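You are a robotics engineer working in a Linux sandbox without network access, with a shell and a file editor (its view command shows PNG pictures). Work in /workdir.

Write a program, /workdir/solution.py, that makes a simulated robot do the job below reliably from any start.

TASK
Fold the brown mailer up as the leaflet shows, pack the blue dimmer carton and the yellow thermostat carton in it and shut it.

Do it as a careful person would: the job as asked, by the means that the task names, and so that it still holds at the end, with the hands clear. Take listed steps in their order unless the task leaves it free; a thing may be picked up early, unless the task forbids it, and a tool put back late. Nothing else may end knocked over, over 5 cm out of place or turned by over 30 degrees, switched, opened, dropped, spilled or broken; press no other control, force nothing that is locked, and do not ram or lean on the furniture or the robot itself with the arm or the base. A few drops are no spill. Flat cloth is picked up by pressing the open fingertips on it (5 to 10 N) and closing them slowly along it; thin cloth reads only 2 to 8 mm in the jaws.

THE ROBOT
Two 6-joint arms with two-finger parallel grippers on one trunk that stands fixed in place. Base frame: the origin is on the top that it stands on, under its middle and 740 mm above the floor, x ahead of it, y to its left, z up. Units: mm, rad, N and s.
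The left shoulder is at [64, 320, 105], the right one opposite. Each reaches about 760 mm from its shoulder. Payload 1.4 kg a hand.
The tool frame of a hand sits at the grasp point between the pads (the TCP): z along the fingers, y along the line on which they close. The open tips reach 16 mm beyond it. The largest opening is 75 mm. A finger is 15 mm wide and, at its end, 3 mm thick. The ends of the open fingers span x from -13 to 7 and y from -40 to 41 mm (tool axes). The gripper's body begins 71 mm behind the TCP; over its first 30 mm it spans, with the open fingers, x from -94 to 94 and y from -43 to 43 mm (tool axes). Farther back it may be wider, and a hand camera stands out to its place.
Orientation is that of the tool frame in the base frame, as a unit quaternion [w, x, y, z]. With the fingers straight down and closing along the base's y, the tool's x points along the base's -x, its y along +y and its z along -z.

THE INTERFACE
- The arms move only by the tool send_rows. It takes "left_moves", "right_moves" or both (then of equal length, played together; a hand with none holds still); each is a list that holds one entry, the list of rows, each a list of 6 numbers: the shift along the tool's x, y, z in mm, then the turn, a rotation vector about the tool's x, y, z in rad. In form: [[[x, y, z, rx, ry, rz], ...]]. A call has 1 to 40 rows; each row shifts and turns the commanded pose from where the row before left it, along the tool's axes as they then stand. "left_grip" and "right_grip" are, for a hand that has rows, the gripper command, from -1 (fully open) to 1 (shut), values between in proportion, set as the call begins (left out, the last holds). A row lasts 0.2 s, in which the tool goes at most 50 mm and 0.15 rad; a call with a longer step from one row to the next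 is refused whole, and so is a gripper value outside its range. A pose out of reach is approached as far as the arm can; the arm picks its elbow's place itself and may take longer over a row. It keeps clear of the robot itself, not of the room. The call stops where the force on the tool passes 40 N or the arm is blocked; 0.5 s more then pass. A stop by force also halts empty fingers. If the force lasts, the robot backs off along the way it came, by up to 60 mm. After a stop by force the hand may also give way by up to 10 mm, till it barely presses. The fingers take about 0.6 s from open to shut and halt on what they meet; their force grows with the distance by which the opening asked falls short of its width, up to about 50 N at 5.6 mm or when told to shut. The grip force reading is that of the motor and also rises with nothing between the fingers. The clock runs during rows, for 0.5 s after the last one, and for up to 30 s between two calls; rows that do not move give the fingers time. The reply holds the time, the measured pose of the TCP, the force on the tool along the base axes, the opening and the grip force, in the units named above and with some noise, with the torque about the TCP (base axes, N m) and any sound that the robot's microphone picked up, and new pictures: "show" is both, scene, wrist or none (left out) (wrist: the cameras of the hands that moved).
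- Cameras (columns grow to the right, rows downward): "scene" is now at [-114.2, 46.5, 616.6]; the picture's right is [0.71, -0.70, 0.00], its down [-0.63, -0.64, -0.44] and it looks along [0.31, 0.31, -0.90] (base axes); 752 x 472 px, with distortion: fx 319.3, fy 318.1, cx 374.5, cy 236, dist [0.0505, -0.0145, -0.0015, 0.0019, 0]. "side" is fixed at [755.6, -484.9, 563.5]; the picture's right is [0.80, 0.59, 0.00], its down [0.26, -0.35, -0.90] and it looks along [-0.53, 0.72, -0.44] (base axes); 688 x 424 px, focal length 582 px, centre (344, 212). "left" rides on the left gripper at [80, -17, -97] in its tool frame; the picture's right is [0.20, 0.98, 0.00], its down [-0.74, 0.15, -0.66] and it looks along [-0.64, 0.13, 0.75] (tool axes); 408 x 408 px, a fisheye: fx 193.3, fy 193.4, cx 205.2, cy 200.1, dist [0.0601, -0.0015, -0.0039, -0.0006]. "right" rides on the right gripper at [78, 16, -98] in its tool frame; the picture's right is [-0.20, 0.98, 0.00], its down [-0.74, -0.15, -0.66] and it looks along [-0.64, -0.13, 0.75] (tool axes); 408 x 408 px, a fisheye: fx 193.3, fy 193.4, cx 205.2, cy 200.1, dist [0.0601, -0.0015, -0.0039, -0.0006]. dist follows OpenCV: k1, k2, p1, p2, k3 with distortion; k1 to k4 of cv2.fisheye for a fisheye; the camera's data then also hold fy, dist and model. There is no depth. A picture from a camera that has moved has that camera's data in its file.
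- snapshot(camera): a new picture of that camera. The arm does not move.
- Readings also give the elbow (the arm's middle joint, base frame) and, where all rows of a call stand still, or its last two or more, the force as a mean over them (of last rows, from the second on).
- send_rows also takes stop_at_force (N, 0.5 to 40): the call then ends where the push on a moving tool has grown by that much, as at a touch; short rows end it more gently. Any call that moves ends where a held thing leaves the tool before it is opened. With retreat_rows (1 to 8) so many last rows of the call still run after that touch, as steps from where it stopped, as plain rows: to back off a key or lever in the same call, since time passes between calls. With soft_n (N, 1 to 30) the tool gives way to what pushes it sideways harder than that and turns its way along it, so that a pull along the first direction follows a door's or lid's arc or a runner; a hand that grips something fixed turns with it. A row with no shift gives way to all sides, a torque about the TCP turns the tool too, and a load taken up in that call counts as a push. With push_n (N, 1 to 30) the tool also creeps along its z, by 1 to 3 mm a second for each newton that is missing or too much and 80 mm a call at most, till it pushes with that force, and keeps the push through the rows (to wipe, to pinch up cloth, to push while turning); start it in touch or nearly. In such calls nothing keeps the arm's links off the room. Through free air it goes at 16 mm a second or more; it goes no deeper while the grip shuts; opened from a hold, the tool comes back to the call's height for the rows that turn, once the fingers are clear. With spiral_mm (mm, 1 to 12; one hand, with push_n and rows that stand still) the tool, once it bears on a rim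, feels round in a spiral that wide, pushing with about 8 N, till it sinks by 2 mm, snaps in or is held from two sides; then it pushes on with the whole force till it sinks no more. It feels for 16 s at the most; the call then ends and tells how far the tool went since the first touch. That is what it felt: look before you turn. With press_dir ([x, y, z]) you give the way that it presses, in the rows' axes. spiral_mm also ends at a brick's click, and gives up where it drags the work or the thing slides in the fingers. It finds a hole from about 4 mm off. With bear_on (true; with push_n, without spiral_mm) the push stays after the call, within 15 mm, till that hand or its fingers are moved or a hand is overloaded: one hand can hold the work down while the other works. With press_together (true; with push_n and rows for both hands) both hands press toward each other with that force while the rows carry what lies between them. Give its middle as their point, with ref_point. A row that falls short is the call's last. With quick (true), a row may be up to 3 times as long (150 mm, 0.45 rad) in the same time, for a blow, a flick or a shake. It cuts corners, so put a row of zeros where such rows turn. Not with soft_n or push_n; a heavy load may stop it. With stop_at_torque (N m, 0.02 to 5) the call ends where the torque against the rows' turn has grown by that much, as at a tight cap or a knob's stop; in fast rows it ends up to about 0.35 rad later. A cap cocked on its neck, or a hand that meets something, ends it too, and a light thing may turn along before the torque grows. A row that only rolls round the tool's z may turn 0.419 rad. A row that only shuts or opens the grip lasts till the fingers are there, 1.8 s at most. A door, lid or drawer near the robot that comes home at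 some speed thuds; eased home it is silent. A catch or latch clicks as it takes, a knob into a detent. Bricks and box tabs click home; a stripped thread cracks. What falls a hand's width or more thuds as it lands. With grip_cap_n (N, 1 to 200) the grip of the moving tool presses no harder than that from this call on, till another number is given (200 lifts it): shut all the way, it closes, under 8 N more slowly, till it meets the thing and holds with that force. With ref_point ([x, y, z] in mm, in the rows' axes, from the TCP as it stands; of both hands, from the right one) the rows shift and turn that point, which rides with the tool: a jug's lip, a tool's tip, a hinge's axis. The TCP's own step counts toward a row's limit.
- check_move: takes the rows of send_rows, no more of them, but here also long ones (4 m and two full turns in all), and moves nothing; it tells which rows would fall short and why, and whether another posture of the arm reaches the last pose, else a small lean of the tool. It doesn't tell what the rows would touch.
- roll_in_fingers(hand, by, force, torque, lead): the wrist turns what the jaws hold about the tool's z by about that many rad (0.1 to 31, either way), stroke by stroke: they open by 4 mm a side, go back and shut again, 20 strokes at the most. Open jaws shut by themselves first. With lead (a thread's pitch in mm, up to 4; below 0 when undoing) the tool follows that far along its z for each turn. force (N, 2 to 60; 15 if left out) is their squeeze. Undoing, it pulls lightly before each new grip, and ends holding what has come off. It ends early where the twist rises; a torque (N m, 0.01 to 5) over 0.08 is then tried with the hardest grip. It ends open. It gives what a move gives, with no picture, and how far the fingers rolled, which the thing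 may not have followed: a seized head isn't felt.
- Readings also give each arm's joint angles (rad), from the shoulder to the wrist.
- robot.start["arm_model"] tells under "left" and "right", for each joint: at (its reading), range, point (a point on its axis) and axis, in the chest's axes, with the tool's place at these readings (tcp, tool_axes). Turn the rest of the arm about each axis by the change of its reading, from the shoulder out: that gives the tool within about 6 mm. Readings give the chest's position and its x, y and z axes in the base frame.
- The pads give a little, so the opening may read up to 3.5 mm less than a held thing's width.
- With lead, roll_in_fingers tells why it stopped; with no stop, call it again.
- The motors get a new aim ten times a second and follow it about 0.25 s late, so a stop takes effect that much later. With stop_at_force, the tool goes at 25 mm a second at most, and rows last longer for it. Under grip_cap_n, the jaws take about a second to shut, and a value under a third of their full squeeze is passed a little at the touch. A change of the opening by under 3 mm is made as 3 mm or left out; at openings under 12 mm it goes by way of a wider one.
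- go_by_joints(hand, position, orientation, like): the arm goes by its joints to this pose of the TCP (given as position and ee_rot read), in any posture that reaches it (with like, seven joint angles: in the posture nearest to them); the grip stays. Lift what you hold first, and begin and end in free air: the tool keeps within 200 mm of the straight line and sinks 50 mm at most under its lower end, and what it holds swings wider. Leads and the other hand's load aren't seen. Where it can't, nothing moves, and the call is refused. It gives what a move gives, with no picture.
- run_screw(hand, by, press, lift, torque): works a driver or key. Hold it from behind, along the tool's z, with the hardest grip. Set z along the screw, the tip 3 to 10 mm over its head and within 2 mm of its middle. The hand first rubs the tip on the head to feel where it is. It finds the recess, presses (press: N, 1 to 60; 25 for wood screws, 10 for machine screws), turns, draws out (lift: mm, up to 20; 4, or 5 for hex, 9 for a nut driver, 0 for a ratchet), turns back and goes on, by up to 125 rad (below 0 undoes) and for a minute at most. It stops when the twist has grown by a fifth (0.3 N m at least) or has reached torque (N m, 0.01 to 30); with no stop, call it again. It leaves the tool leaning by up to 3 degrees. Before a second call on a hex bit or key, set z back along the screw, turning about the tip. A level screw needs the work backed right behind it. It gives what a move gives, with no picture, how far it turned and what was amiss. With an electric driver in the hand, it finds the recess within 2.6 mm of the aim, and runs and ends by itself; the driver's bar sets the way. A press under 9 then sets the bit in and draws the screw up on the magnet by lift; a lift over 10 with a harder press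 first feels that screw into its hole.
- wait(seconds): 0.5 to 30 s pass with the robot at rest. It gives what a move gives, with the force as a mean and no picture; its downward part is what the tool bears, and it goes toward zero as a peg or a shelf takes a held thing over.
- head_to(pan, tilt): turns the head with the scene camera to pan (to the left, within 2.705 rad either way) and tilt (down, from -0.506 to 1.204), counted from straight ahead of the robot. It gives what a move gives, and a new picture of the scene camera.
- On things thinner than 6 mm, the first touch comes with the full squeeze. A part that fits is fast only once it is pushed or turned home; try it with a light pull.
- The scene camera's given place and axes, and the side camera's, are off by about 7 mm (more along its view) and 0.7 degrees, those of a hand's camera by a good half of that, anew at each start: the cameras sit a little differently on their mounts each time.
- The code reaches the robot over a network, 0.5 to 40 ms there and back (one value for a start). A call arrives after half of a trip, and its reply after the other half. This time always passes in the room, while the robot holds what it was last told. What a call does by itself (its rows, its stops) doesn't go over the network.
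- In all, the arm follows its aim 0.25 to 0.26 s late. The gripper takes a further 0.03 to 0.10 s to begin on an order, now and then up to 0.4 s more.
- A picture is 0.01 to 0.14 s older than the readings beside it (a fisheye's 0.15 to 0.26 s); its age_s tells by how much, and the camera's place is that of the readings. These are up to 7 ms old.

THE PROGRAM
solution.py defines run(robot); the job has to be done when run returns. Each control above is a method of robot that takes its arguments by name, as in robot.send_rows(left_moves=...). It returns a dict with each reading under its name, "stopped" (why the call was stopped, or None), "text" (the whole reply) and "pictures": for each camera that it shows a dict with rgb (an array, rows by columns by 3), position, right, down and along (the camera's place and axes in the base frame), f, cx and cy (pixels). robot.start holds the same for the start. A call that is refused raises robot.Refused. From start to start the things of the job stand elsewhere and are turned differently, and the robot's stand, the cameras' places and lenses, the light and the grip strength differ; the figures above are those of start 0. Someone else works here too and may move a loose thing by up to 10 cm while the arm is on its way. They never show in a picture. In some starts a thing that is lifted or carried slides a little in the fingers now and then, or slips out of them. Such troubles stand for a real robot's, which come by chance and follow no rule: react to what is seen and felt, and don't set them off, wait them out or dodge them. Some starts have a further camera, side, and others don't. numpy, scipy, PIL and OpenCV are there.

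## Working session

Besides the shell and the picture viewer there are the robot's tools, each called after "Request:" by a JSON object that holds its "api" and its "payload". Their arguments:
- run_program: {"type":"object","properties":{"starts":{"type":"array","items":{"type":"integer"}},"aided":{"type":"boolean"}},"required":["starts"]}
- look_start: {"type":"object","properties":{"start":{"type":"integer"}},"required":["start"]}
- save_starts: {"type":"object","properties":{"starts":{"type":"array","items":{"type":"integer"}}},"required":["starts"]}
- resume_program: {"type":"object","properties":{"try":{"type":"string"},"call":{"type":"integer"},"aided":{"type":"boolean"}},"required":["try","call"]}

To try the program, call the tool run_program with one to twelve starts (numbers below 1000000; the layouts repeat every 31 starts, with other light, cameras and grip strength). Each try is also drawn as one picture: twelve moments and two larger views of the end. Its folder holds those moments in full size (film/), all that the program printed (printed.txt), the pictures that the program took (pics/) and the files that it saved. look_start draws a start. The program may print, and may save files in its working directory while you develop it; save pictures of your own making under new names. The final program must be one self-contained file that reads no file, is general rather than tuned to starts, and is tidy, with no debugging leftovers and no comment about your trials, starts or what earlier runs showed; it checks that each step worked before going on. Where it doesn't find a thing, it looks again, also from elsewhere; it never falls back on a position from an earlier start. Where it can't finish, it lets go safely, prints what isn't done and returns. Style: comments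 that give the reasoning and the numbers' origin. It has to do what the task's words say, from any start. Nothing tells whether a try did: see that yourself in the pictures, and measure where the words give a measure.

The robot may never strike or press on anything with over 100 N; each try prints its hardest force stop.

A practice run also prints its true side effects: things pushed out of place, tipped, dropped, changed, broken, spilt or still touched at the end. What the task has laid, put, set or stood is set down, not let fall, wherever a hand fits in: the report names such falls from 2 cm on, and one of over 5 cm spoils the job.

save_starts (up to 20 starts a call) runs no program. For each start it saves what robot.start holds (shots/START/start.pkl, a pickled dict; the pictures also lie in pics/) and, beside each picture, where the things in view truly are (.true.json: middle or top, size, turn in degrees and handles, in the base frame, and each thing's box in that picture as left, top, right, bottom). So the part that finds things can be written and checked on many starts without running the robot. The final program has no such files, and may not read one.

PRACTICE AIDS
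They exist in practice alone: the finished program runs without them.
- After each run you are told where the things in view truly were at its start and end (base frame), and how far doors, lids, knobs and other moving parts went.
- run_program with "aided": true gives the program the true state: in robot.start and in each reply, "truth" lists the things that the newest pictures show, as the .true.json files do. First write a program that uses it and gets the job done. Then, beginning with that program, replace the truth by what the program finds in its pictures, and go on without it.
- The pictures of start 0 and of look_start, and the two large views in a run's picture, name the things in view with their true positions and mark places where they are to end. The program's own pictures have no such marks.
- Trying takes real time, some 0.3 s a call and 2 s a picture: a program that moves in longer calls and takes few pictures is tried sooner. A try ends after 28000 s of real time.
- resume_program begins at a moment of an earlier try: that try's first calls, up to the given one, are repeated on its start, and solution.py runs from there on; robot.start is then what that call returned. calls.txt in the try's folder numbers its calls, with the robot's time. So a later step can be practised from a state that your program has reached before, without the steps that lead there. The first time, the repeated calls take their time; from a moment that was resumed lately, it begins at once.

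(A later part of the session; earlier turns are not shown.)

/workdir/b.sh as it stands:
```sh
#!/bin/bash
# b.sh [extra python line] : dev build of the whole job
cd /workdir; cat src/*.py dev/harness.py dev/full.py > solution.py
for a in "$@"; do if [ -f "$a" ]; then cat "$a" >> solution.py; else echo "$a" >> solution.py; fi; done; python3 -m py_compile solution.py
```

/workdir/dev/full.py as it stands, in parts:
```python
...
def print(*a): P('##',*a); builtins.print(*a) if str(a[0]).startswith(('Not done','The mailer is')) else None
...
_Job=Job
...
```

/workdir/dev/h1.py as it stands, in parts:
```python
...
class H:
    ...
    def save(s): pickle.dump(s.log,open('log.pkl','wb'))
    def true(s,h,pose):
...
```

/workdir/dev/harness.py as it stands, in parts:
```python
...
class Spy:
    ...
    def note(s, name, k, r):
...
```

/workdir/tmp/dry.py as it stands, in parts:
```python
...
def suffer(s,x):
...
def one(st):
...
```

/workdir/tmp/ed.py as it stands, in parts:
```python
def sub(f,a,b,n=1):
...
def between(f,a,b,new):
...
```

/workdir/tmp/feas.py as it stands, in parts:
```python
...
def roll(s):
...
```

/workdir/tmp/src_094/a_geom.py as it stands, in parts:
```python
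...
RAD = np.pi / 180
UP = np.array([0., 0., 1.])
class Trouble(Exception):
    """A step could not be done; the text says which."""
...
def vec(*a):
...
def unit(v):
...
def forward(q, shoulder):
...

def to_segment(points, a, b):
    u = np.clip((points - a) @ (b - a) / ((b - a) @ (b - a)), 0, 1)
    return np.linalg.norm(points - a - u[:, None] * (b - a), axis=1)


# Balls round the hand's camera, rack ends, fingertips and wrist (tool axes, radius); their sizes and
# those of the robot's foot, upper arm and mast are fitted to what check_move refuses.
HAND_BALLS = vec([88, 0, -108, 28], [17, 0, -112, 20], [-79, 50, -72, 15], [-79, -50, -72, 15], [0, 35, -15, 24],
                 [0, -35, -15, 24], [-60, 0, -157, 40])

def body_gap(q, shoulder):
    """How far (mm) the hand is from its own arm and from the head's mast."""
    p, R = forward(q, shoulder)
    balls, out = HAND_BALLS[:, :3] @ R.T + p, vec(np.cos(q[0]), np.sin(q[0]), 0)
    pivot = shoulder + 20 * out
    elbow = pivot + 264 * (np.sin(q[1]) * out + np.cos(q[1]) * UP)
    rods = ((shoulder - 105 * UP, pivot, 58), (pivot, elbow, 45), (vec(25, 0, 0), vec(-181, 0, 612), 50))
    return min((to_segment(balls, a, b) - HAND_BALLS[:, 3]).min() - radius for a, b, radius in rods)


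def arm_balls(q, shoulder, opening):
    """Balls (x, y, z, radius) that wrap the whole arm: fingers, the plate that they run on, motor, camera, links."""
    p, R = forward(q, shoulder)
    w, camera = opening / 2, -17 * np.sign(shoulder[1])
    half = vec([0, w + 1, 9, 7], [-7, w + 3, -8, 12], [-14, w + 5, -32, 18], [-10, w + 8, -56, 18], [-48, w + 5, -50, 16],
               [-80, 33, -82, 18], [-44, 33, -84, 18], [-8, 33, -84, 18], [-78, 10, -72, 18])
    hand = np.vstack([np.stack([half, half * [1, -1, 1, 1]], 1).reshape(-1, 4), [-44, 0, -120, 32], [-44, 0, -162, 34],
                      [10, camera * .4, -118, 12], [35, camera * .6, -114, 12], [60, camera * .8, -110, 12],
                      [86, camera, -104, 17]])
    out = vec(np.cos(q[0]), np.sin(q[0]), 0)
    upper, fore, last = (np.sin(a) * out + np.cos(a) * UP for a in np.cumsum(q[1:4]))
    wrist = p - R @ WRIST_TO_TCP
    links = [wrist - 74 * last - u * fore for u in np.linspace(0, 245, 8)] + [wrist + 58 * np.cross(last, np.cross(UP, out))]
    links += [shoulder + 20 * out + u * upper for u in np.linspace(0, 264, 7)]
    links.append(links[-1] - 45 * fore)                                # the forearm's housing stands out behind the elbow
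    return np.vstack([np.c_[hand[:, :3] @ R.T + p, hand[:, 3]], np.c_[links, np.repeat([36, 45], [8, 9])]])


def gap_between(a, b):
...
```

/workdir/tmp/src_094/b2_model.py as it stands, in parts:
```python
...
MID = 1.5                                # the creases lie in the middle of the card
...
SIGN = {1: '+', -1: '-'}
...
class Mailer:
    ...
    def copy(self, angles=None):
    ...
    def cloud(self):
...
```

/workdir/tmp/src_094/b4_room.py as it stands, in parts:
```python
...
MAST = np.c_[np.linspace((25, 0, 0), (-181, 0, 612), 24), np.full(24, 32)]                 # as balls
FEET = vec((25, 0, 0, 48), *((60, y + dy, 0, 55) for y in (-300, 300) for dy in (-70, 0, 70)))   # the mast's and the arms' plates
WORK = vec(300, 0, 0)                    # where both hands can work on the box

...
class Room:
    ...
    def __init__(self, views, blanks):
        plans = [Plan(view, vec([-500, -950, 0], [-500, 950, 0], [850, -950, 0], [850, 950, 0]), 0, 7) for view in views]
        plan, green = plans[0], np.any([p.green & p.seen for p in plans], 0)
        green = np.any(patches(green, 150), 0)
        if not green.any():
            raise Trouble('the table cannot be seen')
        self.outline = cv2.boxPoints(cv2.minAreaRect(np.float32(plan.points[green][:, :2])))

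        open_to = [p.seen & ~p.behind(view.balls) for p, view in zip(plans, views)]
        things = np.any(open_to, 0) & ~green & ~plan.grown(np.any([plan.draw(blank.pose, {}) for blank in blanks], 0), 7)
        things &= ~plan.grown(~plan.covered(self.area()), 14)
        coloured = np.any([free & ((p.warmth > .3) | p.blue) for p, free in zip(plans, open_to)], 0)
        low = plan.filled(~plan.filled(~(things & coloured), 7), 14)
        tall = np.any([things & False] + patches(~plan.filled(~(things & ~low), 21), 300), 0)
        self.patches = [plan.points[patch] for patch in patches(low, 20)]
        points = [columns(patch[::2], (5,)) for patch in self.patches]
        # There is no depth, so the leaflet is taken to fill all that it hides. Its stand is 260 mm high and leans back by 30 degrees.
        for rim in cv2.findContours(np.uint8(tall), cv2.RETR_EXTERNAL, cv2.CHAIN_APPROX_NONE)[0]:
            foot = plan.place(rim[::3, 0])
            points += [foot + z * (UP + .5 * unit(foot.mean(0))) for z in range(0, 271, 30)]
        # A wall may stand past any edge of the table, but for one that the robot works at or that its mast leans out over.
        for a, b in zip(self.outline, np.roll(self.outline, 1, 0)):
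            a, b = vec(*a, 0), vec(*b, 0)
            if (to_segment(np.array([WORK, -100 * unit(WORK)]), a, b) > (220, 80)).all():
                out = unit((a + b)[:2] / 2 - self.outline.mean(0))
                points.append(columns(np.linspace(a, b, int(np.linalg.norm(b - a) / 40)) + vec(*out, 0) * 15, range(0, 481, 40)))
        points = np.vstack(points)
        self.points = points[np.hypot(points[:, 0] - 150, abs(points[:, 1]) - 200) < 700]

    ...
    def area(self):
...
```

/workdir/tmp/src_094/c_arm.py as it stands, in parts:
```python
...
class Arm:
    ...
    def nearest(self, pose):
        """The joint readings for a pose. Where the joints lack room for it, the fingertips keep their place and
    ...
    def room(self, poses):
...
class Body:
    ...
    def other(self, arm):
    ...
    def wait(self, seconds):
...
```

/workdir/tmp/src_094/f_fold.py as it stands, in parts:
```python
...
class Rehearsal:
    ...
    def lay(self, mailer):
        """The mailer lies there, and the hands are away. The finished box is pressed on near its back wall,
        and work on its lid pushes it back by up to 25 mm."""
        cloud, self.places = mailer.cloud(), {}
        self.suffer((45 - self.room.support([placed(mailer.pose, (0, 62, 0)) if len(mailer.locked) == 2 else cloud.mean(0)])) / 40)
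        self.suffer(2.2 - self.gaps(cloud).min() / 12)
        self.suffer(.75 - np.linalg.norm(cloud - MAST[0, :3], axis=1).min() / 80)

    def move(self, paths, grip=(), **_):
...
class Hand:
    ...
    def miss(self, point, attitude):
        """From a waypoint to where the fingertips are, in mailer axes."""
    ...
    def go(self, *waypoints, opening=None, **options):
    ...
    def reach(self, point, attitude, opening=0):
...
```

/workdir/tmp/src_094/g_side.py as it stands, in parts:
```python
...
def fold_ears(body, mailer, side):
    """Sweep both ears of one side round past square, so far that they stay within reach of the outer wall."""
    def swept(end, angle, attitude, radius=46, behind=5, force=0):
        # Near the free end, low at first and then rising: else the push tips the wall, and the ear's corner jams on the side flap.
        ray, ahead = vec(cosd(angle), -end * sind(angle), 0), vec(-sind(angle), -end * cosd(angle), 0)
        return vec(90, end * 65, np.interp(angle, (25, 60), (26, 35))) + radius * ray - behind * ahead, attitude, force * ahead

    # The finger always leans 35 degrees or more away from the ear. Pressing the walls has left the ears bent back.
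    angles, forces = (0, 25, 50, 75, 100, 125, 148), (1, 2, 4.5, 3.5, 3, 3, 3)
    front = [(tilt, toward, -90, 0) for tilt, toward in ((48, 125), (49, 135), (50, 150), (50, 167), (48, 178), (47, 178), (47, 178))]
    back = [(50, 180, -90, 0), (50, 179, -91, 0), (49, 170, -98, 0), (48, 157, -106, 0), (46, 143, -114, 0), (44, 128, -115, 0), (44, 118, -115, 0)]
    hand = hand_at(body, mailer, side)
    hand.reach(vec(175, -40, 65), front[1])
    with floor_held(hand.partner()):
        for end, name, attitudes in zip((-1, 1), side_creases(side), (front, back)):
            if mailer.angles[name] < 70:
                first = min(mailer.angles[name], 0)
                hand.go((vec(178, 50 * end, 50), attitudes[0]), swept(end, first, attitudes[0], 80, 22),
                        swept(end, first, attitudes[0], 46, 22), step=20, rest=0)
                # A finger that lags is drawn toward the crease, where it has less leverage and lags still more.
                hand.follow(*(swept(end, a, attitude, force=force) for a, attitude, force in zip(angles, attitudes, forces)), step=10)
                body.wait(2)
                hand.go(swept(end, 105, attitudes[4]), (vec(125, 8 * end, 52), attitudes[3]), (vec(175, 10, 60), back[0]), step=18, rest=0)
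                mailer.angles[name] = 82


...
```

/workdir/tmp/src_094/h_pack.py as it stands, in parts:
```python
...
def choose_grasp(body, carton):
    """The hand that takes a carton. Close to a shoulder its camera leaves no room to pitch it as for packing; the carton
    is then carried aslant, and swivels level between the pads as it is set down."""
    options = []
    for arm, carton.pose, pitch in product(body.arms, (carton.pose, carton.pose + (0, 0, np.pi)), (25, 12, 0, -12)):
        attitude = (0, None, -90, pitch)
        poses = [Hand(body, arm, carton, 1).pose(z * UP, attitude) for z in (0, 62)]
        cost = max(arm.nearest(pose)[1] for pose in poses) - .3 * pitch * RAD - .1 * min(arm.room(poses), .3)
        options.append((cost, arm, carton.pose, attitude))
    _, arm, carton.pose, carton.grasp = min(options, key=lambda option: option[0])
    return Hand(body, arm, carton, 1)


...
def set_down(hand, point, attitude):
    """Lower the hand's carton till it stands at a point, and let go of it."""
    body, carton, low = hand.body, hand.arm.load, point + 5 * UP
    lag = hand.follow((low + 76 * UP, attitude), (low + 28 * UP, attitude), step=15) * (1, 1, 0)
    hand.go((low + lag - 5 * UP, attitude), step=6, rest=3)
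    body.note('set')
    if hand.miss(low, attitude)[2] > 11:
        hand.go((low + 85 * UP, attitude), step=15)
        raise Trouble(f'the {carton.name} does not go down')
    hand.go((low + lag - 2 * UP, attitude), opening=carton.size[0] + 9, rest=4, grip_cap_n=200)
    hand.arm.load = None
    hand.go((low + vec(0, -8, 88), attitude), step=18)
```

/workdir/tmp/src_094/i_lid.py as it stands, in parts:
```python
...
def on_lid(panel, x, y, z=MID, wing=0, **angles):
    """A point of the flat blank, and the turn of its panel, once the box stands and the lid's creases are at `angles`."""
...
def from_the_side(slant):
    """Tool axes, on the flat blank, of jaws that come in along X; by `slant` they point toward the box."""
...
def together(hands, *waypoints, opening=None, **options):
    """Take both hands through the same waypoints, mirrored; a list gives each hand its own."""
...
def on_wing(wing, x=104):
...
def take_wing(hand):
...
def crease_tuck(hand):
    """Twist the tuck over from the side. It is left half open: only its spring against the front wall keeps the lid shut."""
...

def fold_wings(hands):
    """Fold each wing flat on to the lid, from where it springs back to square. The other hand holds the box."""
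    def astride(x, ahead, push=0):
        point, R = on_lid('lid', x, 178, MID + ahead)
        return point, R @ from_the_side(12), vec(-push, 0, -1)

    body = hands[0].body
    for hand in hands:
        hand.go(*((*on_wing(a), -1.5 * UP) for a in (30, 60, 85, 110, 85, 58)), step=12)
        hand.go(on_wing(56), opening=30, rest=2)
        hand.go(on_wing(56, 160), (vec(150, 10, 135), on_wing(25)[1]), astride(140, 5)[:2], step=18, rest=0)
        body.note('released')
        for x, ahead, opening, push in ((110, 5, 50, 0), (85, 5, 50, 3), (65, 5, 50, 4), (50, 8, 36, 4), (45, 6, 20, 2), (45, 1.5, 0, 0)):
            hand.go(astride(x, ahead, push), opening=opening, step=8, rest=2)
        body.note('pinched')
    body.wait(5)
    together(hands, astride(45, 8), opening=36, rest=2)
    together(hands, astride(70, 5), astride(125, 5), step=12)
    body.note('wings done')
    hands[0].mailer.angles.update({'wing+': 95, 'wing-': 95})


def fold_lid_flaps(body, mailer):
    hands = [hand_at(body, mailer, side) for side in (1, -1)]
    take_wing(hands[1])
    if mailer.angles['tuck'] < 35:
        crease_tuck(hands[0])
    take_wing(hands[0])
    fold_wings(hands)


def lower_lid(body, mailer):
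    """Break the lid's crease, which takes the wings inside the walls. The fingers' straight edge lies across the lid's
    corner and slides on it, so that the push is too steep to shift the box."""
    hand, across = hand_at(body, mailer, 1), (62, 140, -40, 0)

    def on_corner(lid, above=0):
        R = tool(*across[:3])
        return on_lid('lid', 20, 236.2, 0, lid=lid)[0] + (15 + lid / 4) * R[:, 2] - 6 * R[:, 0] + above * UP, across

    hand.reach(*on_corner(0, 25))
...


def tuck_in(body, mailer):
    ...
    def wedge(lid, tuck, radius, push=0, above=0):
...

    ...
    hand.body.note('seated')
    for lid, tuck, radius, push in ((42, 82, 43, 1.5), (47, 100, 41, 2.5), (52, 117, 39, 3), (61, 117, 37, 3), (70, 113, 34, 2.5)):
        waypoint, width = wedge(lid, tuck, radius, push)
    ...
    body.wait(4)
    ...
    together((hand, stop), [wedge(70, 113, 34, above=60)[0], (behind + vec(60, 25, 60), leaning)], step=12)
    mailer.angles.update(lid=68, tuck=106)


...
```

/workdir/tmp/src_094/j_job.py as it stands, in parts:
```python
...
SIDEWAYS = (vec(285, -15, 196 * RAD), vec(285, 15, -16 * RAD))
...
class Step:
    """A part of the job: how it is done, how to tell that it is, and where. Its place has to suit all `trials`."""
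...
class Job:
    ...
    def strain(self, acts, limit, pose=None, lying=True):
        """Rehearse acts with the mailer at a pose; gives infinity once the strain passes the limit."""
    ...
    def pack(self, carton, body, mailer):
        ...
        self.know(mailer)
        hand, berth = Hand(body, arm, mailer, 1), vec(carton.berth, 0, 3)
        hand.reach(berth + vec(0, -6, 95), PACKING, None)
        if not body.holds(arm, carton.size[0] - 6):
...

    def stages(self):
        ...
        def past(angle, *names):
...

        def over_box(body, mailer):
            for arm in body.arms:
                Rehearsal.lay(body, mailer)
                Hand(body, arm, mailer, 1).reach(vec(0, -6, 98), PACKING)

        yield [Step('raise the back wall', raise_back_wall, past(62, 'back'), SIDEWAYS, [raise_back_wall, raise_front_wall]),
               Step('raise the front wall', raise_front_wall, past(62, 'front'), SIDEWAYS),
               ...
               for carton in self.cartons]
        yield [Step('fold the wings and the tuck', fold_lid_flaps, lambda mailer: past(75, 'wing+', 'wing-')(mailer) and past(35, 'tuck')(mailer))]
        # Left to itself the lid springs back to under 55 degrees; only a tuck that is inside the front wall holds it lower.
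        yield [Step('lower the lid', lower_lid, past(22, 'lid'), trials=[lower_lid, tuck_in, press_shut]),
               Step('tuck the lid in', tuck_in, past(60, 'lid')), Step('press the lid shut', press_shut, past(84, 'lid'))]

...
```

```bash
cd /workdir; cat tmp/t12.py; python3 tmp/t12.py 2>&1 | tail -30; cat tmp/ed.py; cat tmp/dry.py
```

```text
# refusals against the body: where the hand's balls are, from the shoulder
import sys,pickle,os,glob; sys.path.insert(0,'/workdir'); os.chdir('/workdir/tmp')
from solution import *
import builtins; print=builtins.print
np.set_printoptions(precision=0)
st=pickle.load(open('../shots/0/start.pkl','rb')); A={n:Arm(n,st) for n in('left','right')}
for d in sorted(glob.glob(f'../runs/0[89]*_*')):
    if not os.path.exists(d+'/log.pkl'): continue
    try: L=pickle.load(open(d+'/log.pkl','rb'))
    except Exception: continue
    seen=[]
    for e0 in L[1:]:
        for a in A.values(): a.read(e0['reply'])
        t=e0['reply']['text']
        if "robot's body" not in t: continue
        n='left' if 'left hand out of reach' in t else 'right'; a=A[n]; q=a.joints(); p,R=a.reading
        if any(np.linalg.norm(p-s)<8 for s in seen): continue
        seen.append(p); B=HAND_BALLS[:,:3]@R.T+p; m=vec(1,-a.side,1)
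        print(d[8:],e0['n'],n[0],t.split('short by')[1][:8],f'gap {body_gap(q,a.shoulder):.0f} tcp',p*m,'balls',*[(b*m) for b in B], 'q',(q*57.3).round())
080_start0 46 r  7.0 mm  gap 4 tcp [119.  26.  47.] balls [199.  66. 154.] [130.  50. 157.] [ 27.  68. 107.] [ 50. -28. 126.] [110.  62.  55.] [126.  -5.  68.] [ 52.  40. 200.] q [ 88.  -3. 127.  46.   3. -78.]
084_start11 156 r  9.0 mm  gap -0 tcp [202. 167.  43.] balls [ 70. 206.  67.] [125. 214. 112.] [214. 160. 160.] [234. 250. 121.] [186. 142.  68.] [200. 205.  40.] [161. 240. 189.] q [ 35. -58. 163.  29.  -2.  32.]
084_start3 25 r  10.0 mm gap 17 tcp [ 92. 152.  73.] balls [166. 214. 173.] [103. 183. 181.] [ -4. 174. 138.] [ 42.  88. 158.] [ 75. 186.  80.] [107. 125.  94.] [ 33. 157. 230.] q [ 95. -35. 141.  62.   3. -57.]
084_start4 25 r  4.0 mm  gap 14 tcp [116. 163.  68.] balls [188. 220. 174.] [123. 190. 178.] [ 18. 185. 131.] [ 62.  97. 149.] [100. 197.  77.] [130. 135.  90.] [ 51. 164. 223.] q [ 88. -36. 143.  64.   4. -66.]
084_start8 124 l  7.0 mm  gap -4 tcp [206. 176.  36.] balls [ 75. 212.  67.] [131. 221. 109.] [240. 259. 113.] [225. 169. 153.] [203. 213.  33.] [192. 150.  62.] [171. 247. 184.] q [-29. -55. 163.  29.   6. -29.]
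088_start8 138 l  6.0 mm  gap -2 tcp [202. 174.  37.] balls [ 70. 209.  67.] [126. 218. 109.] [235. 257. 114.] [220. 167. 153.] [198. 212.  34.] [188. 149.  62.] [165. 245. 185.] q [-31. -56. 163.  30.   4. -32.]
091_start14 29 r  5.0 mm  gap 68 tcp [  94. -158.   28.] balls [149. -60. 110.] [ 105. -111.  131.] [   6. -165.  107.] [  84. -225.  125.] [  67. -133.   36.] [ 121. -175.   49.] [  58. -155.  192.] q [ 89.  35.  81.  46.  -1. -39.]
091_start39 139 l  6.0 mm  gap 9 tcp [199. 160.  30.] balls [ 68. 197.  62.] [125. 205. 104.] [234. 242. 108.] [218. 152. 147.] [196. 198.  28.] [185. 135.  55.] [164. 230. 180.] q [-38. -53. 164.  27.  -1. -36.]
091_start46 61 r  4.0 mm  gap 5 tcp [240. 183.  80.] balls [104. 208.  61.] [142. 223. 120.] [217. 180. 196.] [239. 271. 159.] [221. 157. 100.] [236. 221.  75.] [149. 255. 203.] q [ 32. -71. 166.  23.   5.  27.]
094_start70 139 l  11.0 mm gap 7 tcp [219. 163.  32.] balls [ 89. 202.  63.] [146. 210. 105.] [255. 246. 109.] [238. 156. 149.] [217. 201.  30.] [205. 138.  57.] [185. 235. 180.] q [-30. -47. 163.  22.   6. -29.]
094_start77 70 r  4.0 mm  gap 4 tcp [224. 188.  83.] balls [ 86. 202.  64.] [122. 220. 122.] [201. 185. 199.] [216. 276. 161.] [206. 161. 104.] [217. 225.  77.] [128. 254. 205.] q [ 42. -77. 165.  32.  18.  35.]
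094_start84 140 l  6.0 mm  gap 53 tcp [146. 126.  18.] balls [ 15. 157.  54.] [ 69. 146.  98.] [179. 172. 121.] [157.  75. 123.] [145. 162.  29.] [130.  94.  31.] [105. 139. 180.] q [-80. -26. 152.  38. -32. -63.]
094_start84 216 l  18.0 mm gap 20 tcp [194. 344.  43.] balls [ 77. 417.  65.] [134. 414. 108.] [249. 422. 112.] [209. 343. 160.] [202. 381.  36.] [174. 326.  69.] [178. 436. 182.] q [ 55.  -9. 140.  70.  44.  80.]
094_start84 257 l  13.0 mm gap 10 tcp [233. 373.  43.] balls [ 99. 403.  65.] [153. 419. 109.] [259. 464. 113.] [247. 377. 160.] [228. 410.  37.] [220. 349.  70.] [187. 454. 183.] q [ 55. -12. 142.  52.  48.  53.]
094_start84 259 l  17.0 mm gap 9 tcp [235. 360.  42.] balls [103. 399.  65.] [158. 412. 108.] [267. 450. 112.] [250. 364. 159.] [233. 398.  36.] [221. 337.  69.] [195. 445. 182.] q [ 51. -12. 142.  53.  48.  53.]
094_start84 302 l  10.0 mm gap 20 tcp [176. 375.  43.] balls [ 48. 426.  65.] [104. 433. 108.] [216. 461. 113.] [190. 377. 160.] [177. 412.  36.] [159. 353.  69.] [144. 463. 182.] q [ 68.  -7. 139.  72.  43.  84.]
def sub(f,a,b,n=1):
    f='/workdir/src/'+f.removesuffix('.py')+'.py'; s=open(f).read(); assert a in s,(f,a); open(f,'w').write(s.replace(a,b,n))
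def between(f,a,b,new):
    f='/workdir/src/'+f.removesuffix('.py')+'.py'; s=open(f).read(); i=s.index(a); j=s.index(b,i) if b else len(s); open(f,'w').write(s[:i]+new+s[j:])
# dry run of the whole job against an ideal robot with mocked vision. dry.py START...
import sys,pickle,json,os,io,numpy as np,time
sys.path.insert(0,'/workdir'); os.makedirs('/workdir/tmp/dry',exist_ok=True); os.chdir('/workdir/tmp/dry')
import solution as S
from scipy.spatial.transform import Rotation as Rot
class Fake:
    class Refused(Exception): pass
    def __init__(s,st):
        s.start=pickle.load(open(f'../../shots/{st}/start.pkl','rb')); s.T={t['name']:t for t in json.load(open(f'../../shots/{st}/pics/000_scene.true.json'))['things']}
        s.cur=dict(s.start); s.cur['stopped']=None; s.cur['text']=''
    def send_rows(s,**k):
        for h in('left','right'):
            if h+'_moves' in k:
                p=np.array(s.cur[h+'_position'],float);R=S.from_quat(s.cur[h+'_ee_rot']); assert len(k[h+'_moves'][0])<=40; n=len(k[h+'_moves'][0])
                if h+'_grip' in k: s.cur[h+'_gripper_width']=37.5*(1-k[h+'_grip'])
                for r in k[h+'_moves'][0]:
                    assert np.linalg.norm(r[:3])<=50 and np.linalg.norm(r[3:])<=.15,r
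                    p=p+R@r[:3];R=R@S.rot(r[3:])
                q=Rot.from_matrix(R).as_quat(); s.cur[h+'_position']=list(p); s.cur[h+'_ee_rot']=[q[3],*q[:3]]
        s.cur['t']+=.2*n+.5
        return dict(s.cur,heard='click')
    def __getattr__(s,n): return lambda **k:dict(s.cur)
class Sg:
    def doubt(s,m): return 0,1
S.see_mailer=lambda v,g,o:(g[0].copy(),Sg()); S.follow_mailer=lambda v,m,o:(m.copy(),Sg())
def enter(s,pose,view,shots):
    s.poses.append(pose); s.looks+=[(a,) for a,v in shots.items() for _ in v]; return pose
S.Survey.enter=enter; S.Body.seen=S.Body.surveyed=S.Body.carton_seen=lambda *a:None
_l=S.Arm.loaded
S.Body.holds=lambda *a,**k:True
_mv=S.Body.move
_st=S.stroke
def stroke(b,m,paths):
    _st(b,m,paths)
    if not b.rehearses: S.P('   stroke from',(m.pose*[1,1,1/S.RAD]).round())
S.stroke=stroke
_c=S.carry
def carry(b,m,**k):
    _c(b,m,**k)
    if not b.rehearses: S.P('   carry to',(m.pose*[1,1,1/S.RAD]).round(),k['arm'].name,k['side'],k['x'])
S.carry=carry
S.Body.where=lambda b,a,e:e
_View=S.View
def head_view(b,pan=0):
    if not hasattr(b,'v0'): b.v0=_View(b.robot.start['pictures']['scene'],b.balls())
    return b.v0
S.Body.head_view=head_view; S.Body.hand_view=lambda b,a:None
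_suf=S.Rehearsal.suffer
def suffer(s,x):
    if x>s.strain:
        f=sys._getframe(1); l=f.f_locals; g=f.f_back
        while g.f_code.co_name in('go','reach','travel','touch','follow','bear','grip','together'): g=g.f_back
        S.WHY=(round(float(x),2),f.f_code.co_name,open(S.__file__).read().split('\n')[f.f_lineno-1].strip()[12:34] if os.environ.get('W') else '',l['arm'].name if 'arm' in l else '',g.f_code.co_name,g.f_lineno,str(l['pose'][0].round()) if 'pose' in l else '')
    _suf(s,x)
if os.environ.get('W'):
    S.Rehearsal.suffer=suffer; _pl=S.Body.planned
    def planned(b,step,cost,goal,least):
        c=b.robot.job.strain(step.trials,9,goal); _pl(b,step,cost,goal,least)
        if c>.3: S.P('      why',S.WHY)
        if goal is not None:
            c=b.robot.job.strain(step.trials,9,step.places[0])
            if c>.3: S.P('      ideal',S.WHY)
    S.Body.planned=planned
_mar=S.cv2.minAreaRect
def one(st):
    F=Fake(st); S._OUT=io.StringIO(); S.pickle=type('p',(),{'dump':staticmethod(lambda *a:None)}); S.open=lambda *a:None
    def find(c,view,area,room,m):
        if c.pose is None: t=F.T[c.name]; c.pose=S.vec(*t['centre'][:2],(t['yaw']+90)*S.RAD); c.foot=8
        return True
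    S.Carton.find=find
    S.cv2.minAreaRect=(lambda p:_mar(np.vstack([p,np.float32([[200,p[:,1].max()-1280]])]))) if F.start['head pan, tilt'][0]>.3 and st not in(2,22,15) else _mar
    S.run(F); return f'######## {st}\n'+S._OUT.getvalue()
if __name__=='__main__':
    from multiprocessing import Pool
    with Pool(2) as p:
        for t in p.imap(one,[int(a) for a in sys.argv[1:]]):
            L=[l for l in t.split('\n') if l and (os.environ.get('V') or not (l.startswith('==') and l.endswith('#1')) and not ('plan' in l and '->' not in l and float(l.split('here ')[1].split()[0])<.5))]
            print('\n'.join(L),flush=True)
```

```bash
cd /workdir; python3 - <<'E'
import sys; sys.path.insert(0,'/workdir/tmp')
from ed import *
between('a_geom','def to_segment','# Balls round the hand','''def to_segment(points, a, b):
    u = np.clip(((points - a) * (b - a)).sum(-1) / ((b - a) ** 2).sum(-1), 0, 1)
    return np.linalg.norm(points - a - u[..., None] * (b - a), axis=-1)


''')
between('a_geom','def body_gap','def arm_balls','''def body_gap(q, shoulder):
    """How far (mm) the hand is from its own arm, the other arm's foot and the head's mast, and its camera from its arm's plate."""
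    p, R = forward(q, shoulder)
    balls, out = HAND_BALLS[:, :3] @ R.T + p, vec(np.cos(q[0]), np.sin(q[0]), 0)
    pivot, (x, y, z) = shoulder + 20 * out, shoulder
    elbow = pivot + 264 * (np.sin(q[1]) * out + np.cos(q[1]) * UP)
    rods = vec((x, y, 0, *pivot, 58), (*pivot, *elbow, 45), (x, -y, 0, x, -y, z, 58), (25, 0, 0, -181, 0, 612, 50),
               (x, y - 115, 0, x, y + 115, 0, 48))
    gaps = to_segment(balls[:, None], rods[:, :3], rods[:, 3:6]) - HAND_BALLS[:, 3:] - rods[:, 6]
    return min(gaps[:, :4].min(), gaps[0, 4])


''')
sub('b4_room','''WORK = vec''','''POSTS = np.vstack([MAST[:6], [(60, y, z, 45) for y in (-300, 300) for z in (20, 60, 100)]])   # flat card passes under them
WORK = vec''')
sub('b4_room','''        # A wall may stand past any edge of the table, but for one that the robot works at or that its mast leans out over.
        for a, b in zip(self.outline, np.roll(self.outline, 1, 0)):
            a, b = vec(*a, 0), vec(*b, 0)
            if (to_segment(np.array([WORK, -100 * unit(WORK)]), a, b) > (220, 80)).all():
''','''        # A wall may stand past any edge of the table, but for a long one that the robot works at, or one that its mast leans out over.
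        for a, b in zip(self.area(), np.roll(self.area(), 1, 0)):
            long = np.linalg.norm(b - a) > cv2.arcLength(self.outline, True) / 4
            if (to_segment(np.array([WORK, -100 * unit(WORK)]), a, b) > (220 * long, 80)).all():
''')
sub('f_fold','''        self.suffer(.75 - np.linalg.norm(cloud - MAST[0, :3], axis=1).min() / 80)
''','''        gaps = cdist(cloud, POSTS[:, :3]) - POSTS[:, 3]
        self.suffer(max(.35 - gaps[:, 0].min() / 80, 1.5 - gaps[cloud[:, 2] > 8].min(initial=99) / 12))
''')
sub('j_job','''        yield [Step('raise the back wall', raise_back_wall, past(62, 'back'), SIDEWAYS, [raise_back_wall, raise_front_wall]),''',
'''        def floor_lifted(body, mailer):
            for angle in (12, 25, 39) if mailer.angles['back'] < 28 else ():
                body.lay(mailer.copy({'floor': angle, 'back': angle}))

        yield [Step('raise the back wall', raise_back_wall, past(62, 'back'), SIDEWAYS, [floor_lifted, raise_back_wall, raise_front_wall]),''')
sub('j_job','Rehearsal.lay(body, mailer)','body.lay(mailer)')
sub('j_job','''lambda mailer: past(75, 'wing+', 'wing-')(mailer) and past(35, 'tuck')(mailer))]''','''past(75, 'wing+', 'wing-'))]''')
sub('j_job',"tuck_in, past(60, 'lid')","tuck_in, past(57, 'lid')")
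sub('j_job',"vec(carton.berth, 0, 3)","vec(carton.berth, 3, 3)")
sub('j_job',"berth + vec(0, -6, 95)","berth + vec(0, -9, 95)")
sub('g_side',"first = min(mailer.angles[name], 0)","first = min(mailer.angles[name], -20)")
sub('h_pack','''        cost = max(arm.nearest(pose)[1] for pose in poses) - .3 * pitch * RAD - .1 * min(arm.room(poses), .3)
''','''        joints, leans = zip(*map(arm.nearest, poses))
        gap = min(gap_between(arm.balls(q, 75), body.other(arm).balls()) for q in joints)
        cost = max(leans) - .3 * pitch * RAD - .1 * min(arm.room(poses), .3) + max(0, 60 - gap) / 100
''')
between('h_pack','''    hand.go((low + lag - 5 * UP''','''    hand.go((low + lag - 2 * UP''','''    if hand.miss(low + 28 * UP, attitude)[2] < 11:                    # held lightly, it swivels level
        hand.go((low + lag - 5 * UP, attitude), step=6, rest=3, opening=0, grip_cap_n=8)
    body.note('set')
    if hand.miss(low, attitude)[2] > 14:
        hand.go((low + 85 * UP, attitude), step=15, opening=0, grip_cap_n=25)
        raise Trouble(f'the {carton.name} does not go down')
''')
between('i_lid','def fold_wings','        for x, ahead, opening','''def fold_wings(hands, flat):
    """Fold each wing flat on to the lid, from where it springs back to square. The other hand holds the box."""
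    def astride(x, ahead, push=0):
        point, R = on_lid('lid', x, 178, MID + ahead)
        return point, R @ from_the_side(12), vec(-push, 0, -1)

    body = hands[0].body
    for hand in sorted(hands, key=lambda hand: hand in flat):
        if hand in flat:
            hand.go(*((*on_wing(a), -1.5 * UP) for a in (30, 60, 85, 110, 85, 58)), step=12)
            hand.go(on_wing(56), opening=30, rest=2)
            hand.go(on_wing(56, 160), (vec(150, 10, 135), on_wing(25)[1]), astride(140, 5)[:2], step=18, rest=0)
        else:
            hand.reach(*astride(140, 5)[:2], 50)
        body.note('released')
''')
between('i_lid','''    take_wing(hands[1])''','''def lower_lid''','''    flat = [hand for hand in hands if mailer.angles['wing' + SIGN[hand.side]] < 75]
    for hand in flat[::-1]:
        if hand is hands[0] and mailer.angles['tuck'] < 35:
            crease_tuck(hand)
        take_wing(hand)
    fold_wings(hands, flat)


''')
between('i_lid','''    for lid, tuck, radius, push in ((42''','''    mailer.angles.update(lid=68''','''    for lid, tuck, radius, push in ((42, 82, 43, 1.5), (47, 100, 41, 2.5), (52, 117, 39, 3), (61, 117, 37, 3), (70, 113, 34, 2.5),
                                    (75, 112, 31, 2)):
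        waypoint, width = wedge(max(lid, mailer.angles['lid'] + 5), tuck, radius, push)
        together((hand, stop), [waypoint, (behind, leaning, vec(0, -push, 0))], grip={hand.arm: width}, step=6, rest=2)
        hand.body.note(f'wedge {lid} {tuck} {hand.miss(*waypoint[:2])}')
    body.wait(4)
    together((hand, stop), [wedge(75, 112, 31, above=2)[0], (behind + vec(0, 5, 0), leaning)], grip={hand.arm: 54}, step=8)
    hand.body.note('let go')
    together((hand, stop), [wedge(73, 113, 34, above=60)[0], (behind + vec(60, 25, 60), leaning)], step=12)
''')
E
./b.sh; export OMP_NUM_THREADS=1 OPENBLAS_NUM_THREADS=1; time W=1 python3 tmp/dry.py 0 2 3 4 12 13 15 22 23 27 30 7 | grep -v "ideal\|^The mailer\|carry to\|why (0\.[0-5]\|^wall\|stroke from" | uniq -c | cut -c5-150
```

```text
  1 ######## 0
  1    plan raise the back wall: here inf -> [270. -35. 196.] 0.75 cpu7
  1       why (0.68, 'lay', '2.2 - self.gaps(cloud)', '', 'strain', 2129, '')
  1    plan raise the back wall: here 0.93 cpu14
  1       why (0.86, 'move', '1 - (self.gaps(balls[:', 'right', 'raise_back_wall', 1508, '[ 340. -323.  125.]')
  1    plan raise the front wall: here 0.75 -> [285.  25. 206.] 0.48 cpu15
  2 ## the hands cannot slide the blank
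  1    plan fold the left ears in: here inf -> [265. -40. -90.] 0.44 cpu18
  1    plan fold the right ears in: here inf -> [280. 100. -90.] 0.69 cpu20
  1    plan crease the left side wall: here 0.63 -> [280.   0. -90.] 0.37 cpu21
  1    plan roll the left side wall over: here 0.73 -> [280. -40. -90.] 0.41 cpu23
  1    plan roll the right side wall over: here 0.74 -> [280.  40. -90.] 0.42 cpu24
  1    plan pack the blue dimmer carton: here 1.58 -> [235. -20. -90.] 0.47 cpu25
  1    plan fold the wings and the tuck: here inf -> [250.  20. -80.] 0.97 cpu31
  1       why (0.76, 'move', 'lean / (12 * RAD))', 'left', 'fold_wings', 1877, '[234. 169. 135.]')
  1    plan lower the lid: here 1.43 -> [220.  40. -90.] 0.51 cpu33
  1 ## The mailer is folded, packed and shut.
  1 calls 438 t 1003.5999999999995 cpu 34 05:58:38
  1 ######## 2
  1    plan raise the back wall: here inf -> [210.  55. -26.] 1.48 cpu10
  1       why (1.18, 'lay', 'max(.35 - gaps[:, 0].m', '', 'strain', 2129, '')
  1    plan raise the back wall: here 1.50 cpu19
  1       why (1.2, 'lay', 'max(.35 - gaps[:, 0].m', '', 'strain', 2129, '')
  1    plan raise the front wall: here 1.50 -> [195. 115. -16.] 0.64 cpu20
  1    plan fold the right ears in: here inf -> [ 295.    0. -100.] 0.38 cpu22
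  1    plan fold the left ears in: here inf -> [295.   0. -80.] 0.38 cpu23
  1    plan crease the left side wall: here inf -> [295.   0. -90.] 0.30 cpu25
  1 ## The mailer is folded, packed and shut.
  1 calls 402 t 906.4000000000001 cpu 30 05:58:34
  1 ######## 3
  1    plan raise the back wall: here inf -> [315. -35. 186.] 0.47 cpu34
  1    plan fold the left ears in: here inf -> [325. -80. -90.] 0.51 cpu39
  1    plan fold the right ears in: here inf -> [ 325.    0. -110.] 0.54 cpu40
  1    plan crease the left side wall: here 1.51 -> [340. -80. -90.] 0.53 cpu42
  1    plan crease the right side wall: here 0.53 -> [295.   0. -90.] 0.30 cpu43
  1    plan roll the left side wall over: here 1.39 -> [340. -20. -90.] 0.42 cpu44
  1    plan pack the blue dimmer carton: here 1.41 -> [295.   0. -90.] 0.30 cpu45
  1 ## The mailer is folded, packed and shut.
  1 calls 409 t 924.6999999999998 cpu 18 05:58:52
  1 ######## 4
  1    plan raise the back wall: here inf -> [300. -55. 186.] 0.50 cpu39
  1    plan raise the back wall: here 0.52 cpu41
  1    plan raise the front wall: here 0.52 cpu41
  1    plan fold the left ears in: here inf -> [ 310. -100.  -90.] 0.55 cpu42
  1    plan fold the right ears in: here inf -> [ 340.  -40. -110.] 0.62 cpu44
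  1    plan crease the left side wall: here 1.88 -> [ 340. -100.  -90.] 0.57 cpu45
  1    plan crease the right side wall: here 0.57 -> [310. -20. -90.] 0.36 cpu46
  1    plan roll the left side wall over: here 1.12 -> [ 325.  -20. -100.] 0.47 cpu47
  1    plan roll the right side wall over: here 1.08 -> [295.   0. -90.] 0.30 cpu48
  1 ## The mailer is folded, packed and shut.
  1 calls 402 t 926.8000000000001 cpu 17 05:58:55
  1 ######## 12
  1    plan raise the back wall: here inf -> [300. -75. 176.] 0.62 cpu55
  1    plan raise the back wall: here 0.64 cpu58
  1    plan raise the front wall: here 0.64 -> [315. -15. 196.] 0.38 cpu58
  2 ## the hands cannot slide the blank
  1    plan fold the left ears in: here inf -> [ 325. -120.  -90.] 0.61 cpu61
  1    plan fold the right ears in: here inf -> [ 340.  -20. -110.] 0.67 cpu63
  1    plan crease the left side wall: here inf -> [ 310. -120. -100.] 0.69 cpu65
  1    plan crease the right side wall: here 0.99 -> [325. -40. -90.] 0.42 cpu66
  1    plan roll the left side wall over: here 1.05 -> [ 325.  -40. -100.] 0.51 cpu67
  1    plan roll the right side wall over: here 1.10 -> [295. -20. -90.] 0.35 cpu68
  1    plan fold the wings and the tuck: here 0.55 cpu70
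  1 ## The mailer is folded, packed and shut.
  1 calls 408 t 925.0000000000002 cpu 23 05:59:15
  1 ######## 13
  1    plan raise the back wall: here inf -> [345. -35. 176.] 0.62 cpu57
  1    plan raise the back wall: here 0.64 cpu59
  1    plan raise the front wall: here 0.64 cpu59
  1    plan fold the left ears in: here inf -> [ 325. -120.  -90.] 0.61 cpu60
  1    plan fold the right ears in: here inf -> [ 340.  -40. -110.] 0.62 cpu62
  1    plan crease the left side wall: here inf -> [ 340. -120.  -90.] 0.64 cpu63
  1    plan crease the right side wall: here 0.63 -> [295. -40. -90.] 0.40 cpu64
  1    plan roll the left side wall over: here 1.53 -> [ 310.  -60. -100.] 0.54 cpu66
  1    plan roll the right side wall over: here 1.60 -> [295.   0. -90.] 0.30 cpu67
  1 ## The mailer is folded, packed and shut.
  1 calls 395 t 914.1 cpu 19 05:59:13
  1 ######## 15
  1    plan raise the back wall: here inf -> [ 240. -115.  186.] 1.76 cpu81
  1       why (1.37, 'move', 'lean / (12 * RAD))', 'right', 'raise_back_wall', 1508, '[ 254. -343.  206.]')
  1    plan raise the back wall: here 1.91 cpu92
  1       why (1.53, 'move', '1 - (self.gaps(balls[:', 'left', 'raise_back_wall', 1512, '[260.  -2. -38.]')
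  1    plan raise the front wall: here 0.77 cpu92
  1    plan fold the left ears in: here inf -> [220. -20. -90.] 0.53 cpu93
  1    plan fold the right ears in: here inf -> [220.  40. -90.] 0.51 cpu95
  1    plan crease the left side wall: here inf -> [250. -80. -80.] 0.61 cpu97
  1    plan crease the right side wall: here inf -> [235.   0. -80.] 0.53 cpu98
  1    plan roll the left side wall over: here inf -> [ 280. -100.  -90.] 0.55 cpu99
  1    plan roll the right side wall over: here 0.91 -> [295. -80. -90.] 0.50 cpu101
  1    plan pack the blue dimmer carton: here 0.50 cpu101
  1    plan pack the yellow thermostat carton: here 0.50 cpu102
  1    plan fold the wings and the tuck: here inf -> [220.   0. -90.] 0.75 cpu105
  1 ## The mailer is folded, packed and shut.
  1 calls 415 t 970.3000000000001 cpu 37 05:59:51
  1 ######## 22
  1    plan raise the back wall: here inf -> [240.  95.  -6.] 1.65 cpu82
  1       why (1.32, 'move', '1 - (self.gaps(balls[:', 'right', 'raise_back_wall', 1512, '[257. -19. -35.]')
  1    plan raise the back wall: here 1.73 cpu91
  1       why (1.41, 'move', '1 - (self.gaps(balls[:', 'right', 'raise_back_wall', 1512, '[251. -17. -36.]')
  1    plan raise the front wall: here 0.83 cpu92
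  1    plan fold the right ears in: here inf -> [ 340.  180. -110.] 0.93 cpu97
  1    plan fold the left ears in: here inf -> [ 325.  160. -100.] 1.14 cpu105
  1       why (0.65, 'move', 'lean / (12 * RAD))', 'left', 'fold_ears', 1623, '[247. 301.  26.]')
  1    plan crease the right side wall: here 1.58 -> [355. 140. -90.] 0.69 cpu107
  1    plan crease the left side wall: here 0.68 -> [340.  60. -90.] 0.49 cpu108
  1    plan roll the right side wall over: here 0.87 -> [340.  80. -90.] 0.53 cpu109
  1    plan roll the left side wall over: here 0.53 cpu110
  1    plan pack the blue dimmer carton: here 0.53 -> [295.  20. -90.] 0.35 cpu110
  1    plan fold the wings and the tuck: here 1.17 -> [310.  20. -90.] 0.38 cpu111
  1    plan lower the lid: here 1.58 -> [325.  40. -90.] 0.42 cpu112
  1 ## The mailer is folded, packed and shut.
  1 calls 415 t 934.1 cpu 42 05:59:58
  1 ######## 23
  1    plan raise the back wall: here inf -> [345. -15. 196.] 0.90 cpu120
  1       why (0.74, 'move', '(30 - self.room.suppor', 'right', 'raise_back_wall', 1478, '[390. -98.   4.]')
  1    plan raise the back wall: here 0.64 cpu123
  1    plan fold the left ears in: here inf -> [ 325.  -20. -110.] 0.56 cpu125
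  1    plan fold the right ears in: here inf -> [ 355.   40. -100.] 0.67 cpu126
  1    plan crease the left side wall: here 0.89 -> [ 340.  -20. -100.] 0.51 cpu127
  1    plan crease the right side wall: here 0.51 cpu128
  1    plan roll the left side wall over: here 0.51 cpu128
  1    plan roll the right side wall over: here 0.51 -> [295.   0. -90.] 0.33 cpu129
  1    plan fold the wings and the tuck: here 0.58 cpu131
  1 ## The mailer is folded, packed and shut.
  1 calls 396 t 901.8 cpu 25 06:00:16
  1 ######## 27
  1    plan raise the back wall: here inf -> [300. -55. 176.] 0.58 cpu120
  1    plan raise the back wall: here 0.58 cpu128
  1    plan raise the front wall: here 0.58 cpu128
  1    plan fold the left ears in: here inf -> [ 310. -100.  -90.] 0.55 cpu129
  1    plan fold the right ears in: here inf -> [ 340.  -60. -120.] 0.74 cpu131
  1    plan crease the left side wall: here inf -> [ 310. -100. -100.] 0.64 cpu132
  1    plan crease the right side wall: here 1.08 -> [295. -20. -90.] 0.35 cpu133
  1    plan roll the left side wall over: here 1.44 -> [ 340.  -20. -100.] 0.51 cpu134
  1    plan roll the right side wall over: here 0.51 -> [295.   0. -90.] 0.30 cpu135
  1 ## The mailer is folded, packed and shut.
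  1 calls 415 t 950.1 cpu 24 06:00:22
  1 ######## 30
  1    plan raise the back wall: here inf -> [315. -55. 176.] 0.62 cpu138
  1    plan raise the back wall: here 0.64 cpu140
  1    plan raise the front wall: here 0.64 -> [285.  15. -16.] 0.36 cpu141
  2 ## the hands cannot slide the blank
  1    plan fold the left ears in: here inf -> [ 340. -140.  -90.] 0.67 cpu144
  1    plan fold the right ears in: here inf -> [ 340.  -40. -110.] 0.62 cpu146
  1    plan crease the left side wall: here 1.86 -> [ 355. -140.  -90.] 0.68 cpu147
  1    plan crease the right side wall: here 0.68 -> [295. -40. -90.] 0.41 cpu148
  1    plan roll the left side wall over: here 1.70 -> [ 355.  -40. -100.] 0.56 cpu150
  1    plan roll the right side wall over: here 0.56 -> [295.   0. -90.] 0.30 cpu151
  1    plan fold the wings and the tuck: here 0.83 -> [310.   0. -90.] 0.34 cpu152
  1 ## The mailer is folded, packed and shut.
  1 calls 409 t 946.2999999999996 cpu 22 06:00:38
  1 ######## 7
  1    plan raise the back wall: here inf -> [285.  15. -16.] 0.30 cpu139
  1    plan fold the left ears in: here inf -> [295.   0. -80.] 0.38 cpu143
  1    plan fold the right ears in: here inf -> [310.  60. -90.] 0.45 cpu144
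  1    plan crease the left side wall: here 0.45 -> [295.   0. -90.] 0.30 cpu145
  1 ## The mailer is folded, packed and shut.
  1 calls 390 t 894.0000000000001 cpu 12 06:00:34
real	2m36.021s
user	5m1.870s
sys	0m1.490s
```

```bash
cd /workdir; cat > tmp/grid.py <<'E'
# grid.py START : best places for raise_back_wall on a wide grid, with the reason of the strain
import os,sys; os.environ['W']='1'; sys.path.insert(0,'/workdir/tmp')
from dry import *
import builtins
st=int(sys.argv[1])
class Stop(Exception): pass
def place(job,step):
    res=[]
    for yaw0,sg in ((196,-1),(-16,1)):
        for x in range(165,361,15):
            for y in range(-260,261,20):
                for t in range(-60,61,10):
                    pose=S.vec(x,y,(yaw0+t)*S.RAD); S.WHY=None
                    c=job.strain(step.trials,1.45,pose)
                    if c<9: res.append((c,x,y,yaw0+t,S.WHY))
    for r in sorted(res,key=lambda r:r[0])[:14]: builtins.print(st,round(r[0],2),*r[1:])
    raise Stop
S._Job.place=place
one(st)
E
export OMP_NUM_THREADS=1 OPENBLAS_NUM_THREADS=1; (python3 tmp/grid.py 2; python3 tmp/grid.py 15) > tmp/o1.txt & python3 tmp/grid.py 22 > tmp/o2.txt; wait; cut -c1-150 tmp/o1.txt tmp/o2.txt
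```

```text
2 0.93 210 60 -26 (0.93, 'lay', 'max(.35 - gaps[:, 0].m', '', 'strain', 2129, '')
2 1.06 225 140 186 (1.06, 'move', 'lean / (12 * RAD))', 'left', 'raise_back_wall', 1495, '[247. 230.  -2.]')
2 1.16 210 80 -16 (1.16, 'move', 'lean / (12 * RAD))', 'left', 'raise_back_wall', 1508, '[263. 303. 206.]')
2 1.21 210 80 -26 (1.21, 'move', 'lean / (12 * RAD))', 'left', 'take_edge', 1441, '[294. 274. 143.]')
2 1.24 195 60 -36 (1.24, 'move', 'lean / (12 * RAD))', 'left', 'take_edge', 1441, '[311. 237. 143.]')
2 1.29 195 80 -26 (1.29, 'move', 'lean / (12 * RAD))', 'left', 'take_edge', 1441, '[279. 274. 143.]')
2 1.35 225 0 -36 (1.35, 'lay', 'max(.35 - gaps[:, 0].m', '', 'strain', 2129, '')
15 1.2 300 -160 166 (1.2, 'move', '1 - (self.gaps(balls[:', 'left', 'raise_back_wall', 1512, '[336. -76. -54.]')
15 1.44 240 -120 186 (1.44, 'move', 'lean / (12 * RAD))', 'right', 'raise_back_wall', 1508, '[ 254. -348.  206.]')
22 1.28 270 220 196 (1.28, 'move', 'lean / (12 * RAD))', 'right', 'raise_back_wall', 1506, '[272. 176. 188.]')
22 1.28 225 100 -16 (1.28, 'move', '1 - (self.gaps(balls[:', 'right', 'raise_back_wall', 1512, '[226. -30. -39.]')
22 1.31 240 100 -6 (1.31, 'move', '1 - (self.gaps(balls[:', 'right', 'raise_back_wall', 1512, '[257. -15. -36.]')
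22 1.38 240 80 -6 (1.38, 'lay', '2.2 - self.gaps(cloud)', '', 'strain', 2129, '')
22 1.42 225 80 -6 (1.42, 'move', 'lean / (12 * RAD))', 'left', 'raise_back_wall', 1515, '[251. 188.  45.]')
22 1.43 270 200 196 (1.43, 'lay', '2.2 - self.gaps(cloud)', '', 'floor_lifted', 2310, '')
22 1.43 270 240 206 (1.43, 'lay', '2.2 - self.gaps(cloud)', '', 'floor_lifted', 2310, '')
22 1.44 240 120 -6 (1.44, 'move', 'lean / (12 * RAD))', 'left', 'raise_back_wall', 1508, '[254. 348. 206.]')
22 1.44 255 200 186 (1.44, 'lay', '2.2 - self.gaps(cloud)', '', 'floor_lifted', 2310, '')
```

```bash
cd /workdir; python3 - <<'E'
from PIL import Image
ims=[Image.open(f'shots/{s}/pics/000_scene.png').convert('RGB') for s in (2,15,22)]
W=Image.new('RGB',(752*2,472*2))
for k,i in enumerate(ims): W.paste(i,((k%2)*752,(k//2)*472))
W.save('tmp/v.png')
import json
for s in (2,15,22):
    for t in json.load(open(f'shots/{s}/pics/000_scene.true.json'))['things']:
        if 'mailer ' not in t['name']: print(s,t['name'],t.get('centre') or t.get('top'),t.get('size'),t.get('yaw'))
E
```

```text
2 brown mailer [145.0, -9.0, 2.0] [186.0, 118.0, 3.0] -97.0
2 blue dimmer carton [310.0, -353.0, 19.0] [75.0, 50.0, 22.0] 162.0
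2 yellow thermostat carton [282.0, -438.0, 17.0] [62.0, 42.0, 18.0] 162.0
2 order board [297.0, -394.0, 4.0] [130.0, 190.0, 8.0] 162.0
2 left module board [338.0, 262.0, -217.0] [270.0, 170.0, 6.0] -90.0
2 white switch module [288.0, 378.0, -200.0] [22.0, 45.0, 28.0] -90.0
15 brown mailer [178.0, -177.0, 2.0] [186.0, 118.0, 3.0] 59.0
15 blue dimmer carton [385.0, 104.0, 19.0] [75.0, 50.0, 22.0] -125.0
15 yellow thermostat carton [458.0, 52.0, 17.0] [62.0, 42.0, 18.0] -125.0
15 order board [420.0, 79.0, 4.0] [130.0, 190.0, 8.0] -125.0
22 brown mailer [154.0, 117.0, 2.0] [186.0, 118.0, 3.0] -105.0
22 blue dimmer carton [244.0, -169.0, 19.0] [75.0, 50.0, 22.0] -150.0
22 yellow thermostat carton [290.0, -246.0, 17.0] [62.0, 42.0, 18.0] -150.0
22 order board [266.0, -206.0, 4.0] [130.0, 190.0, 8.0] -150.0
```

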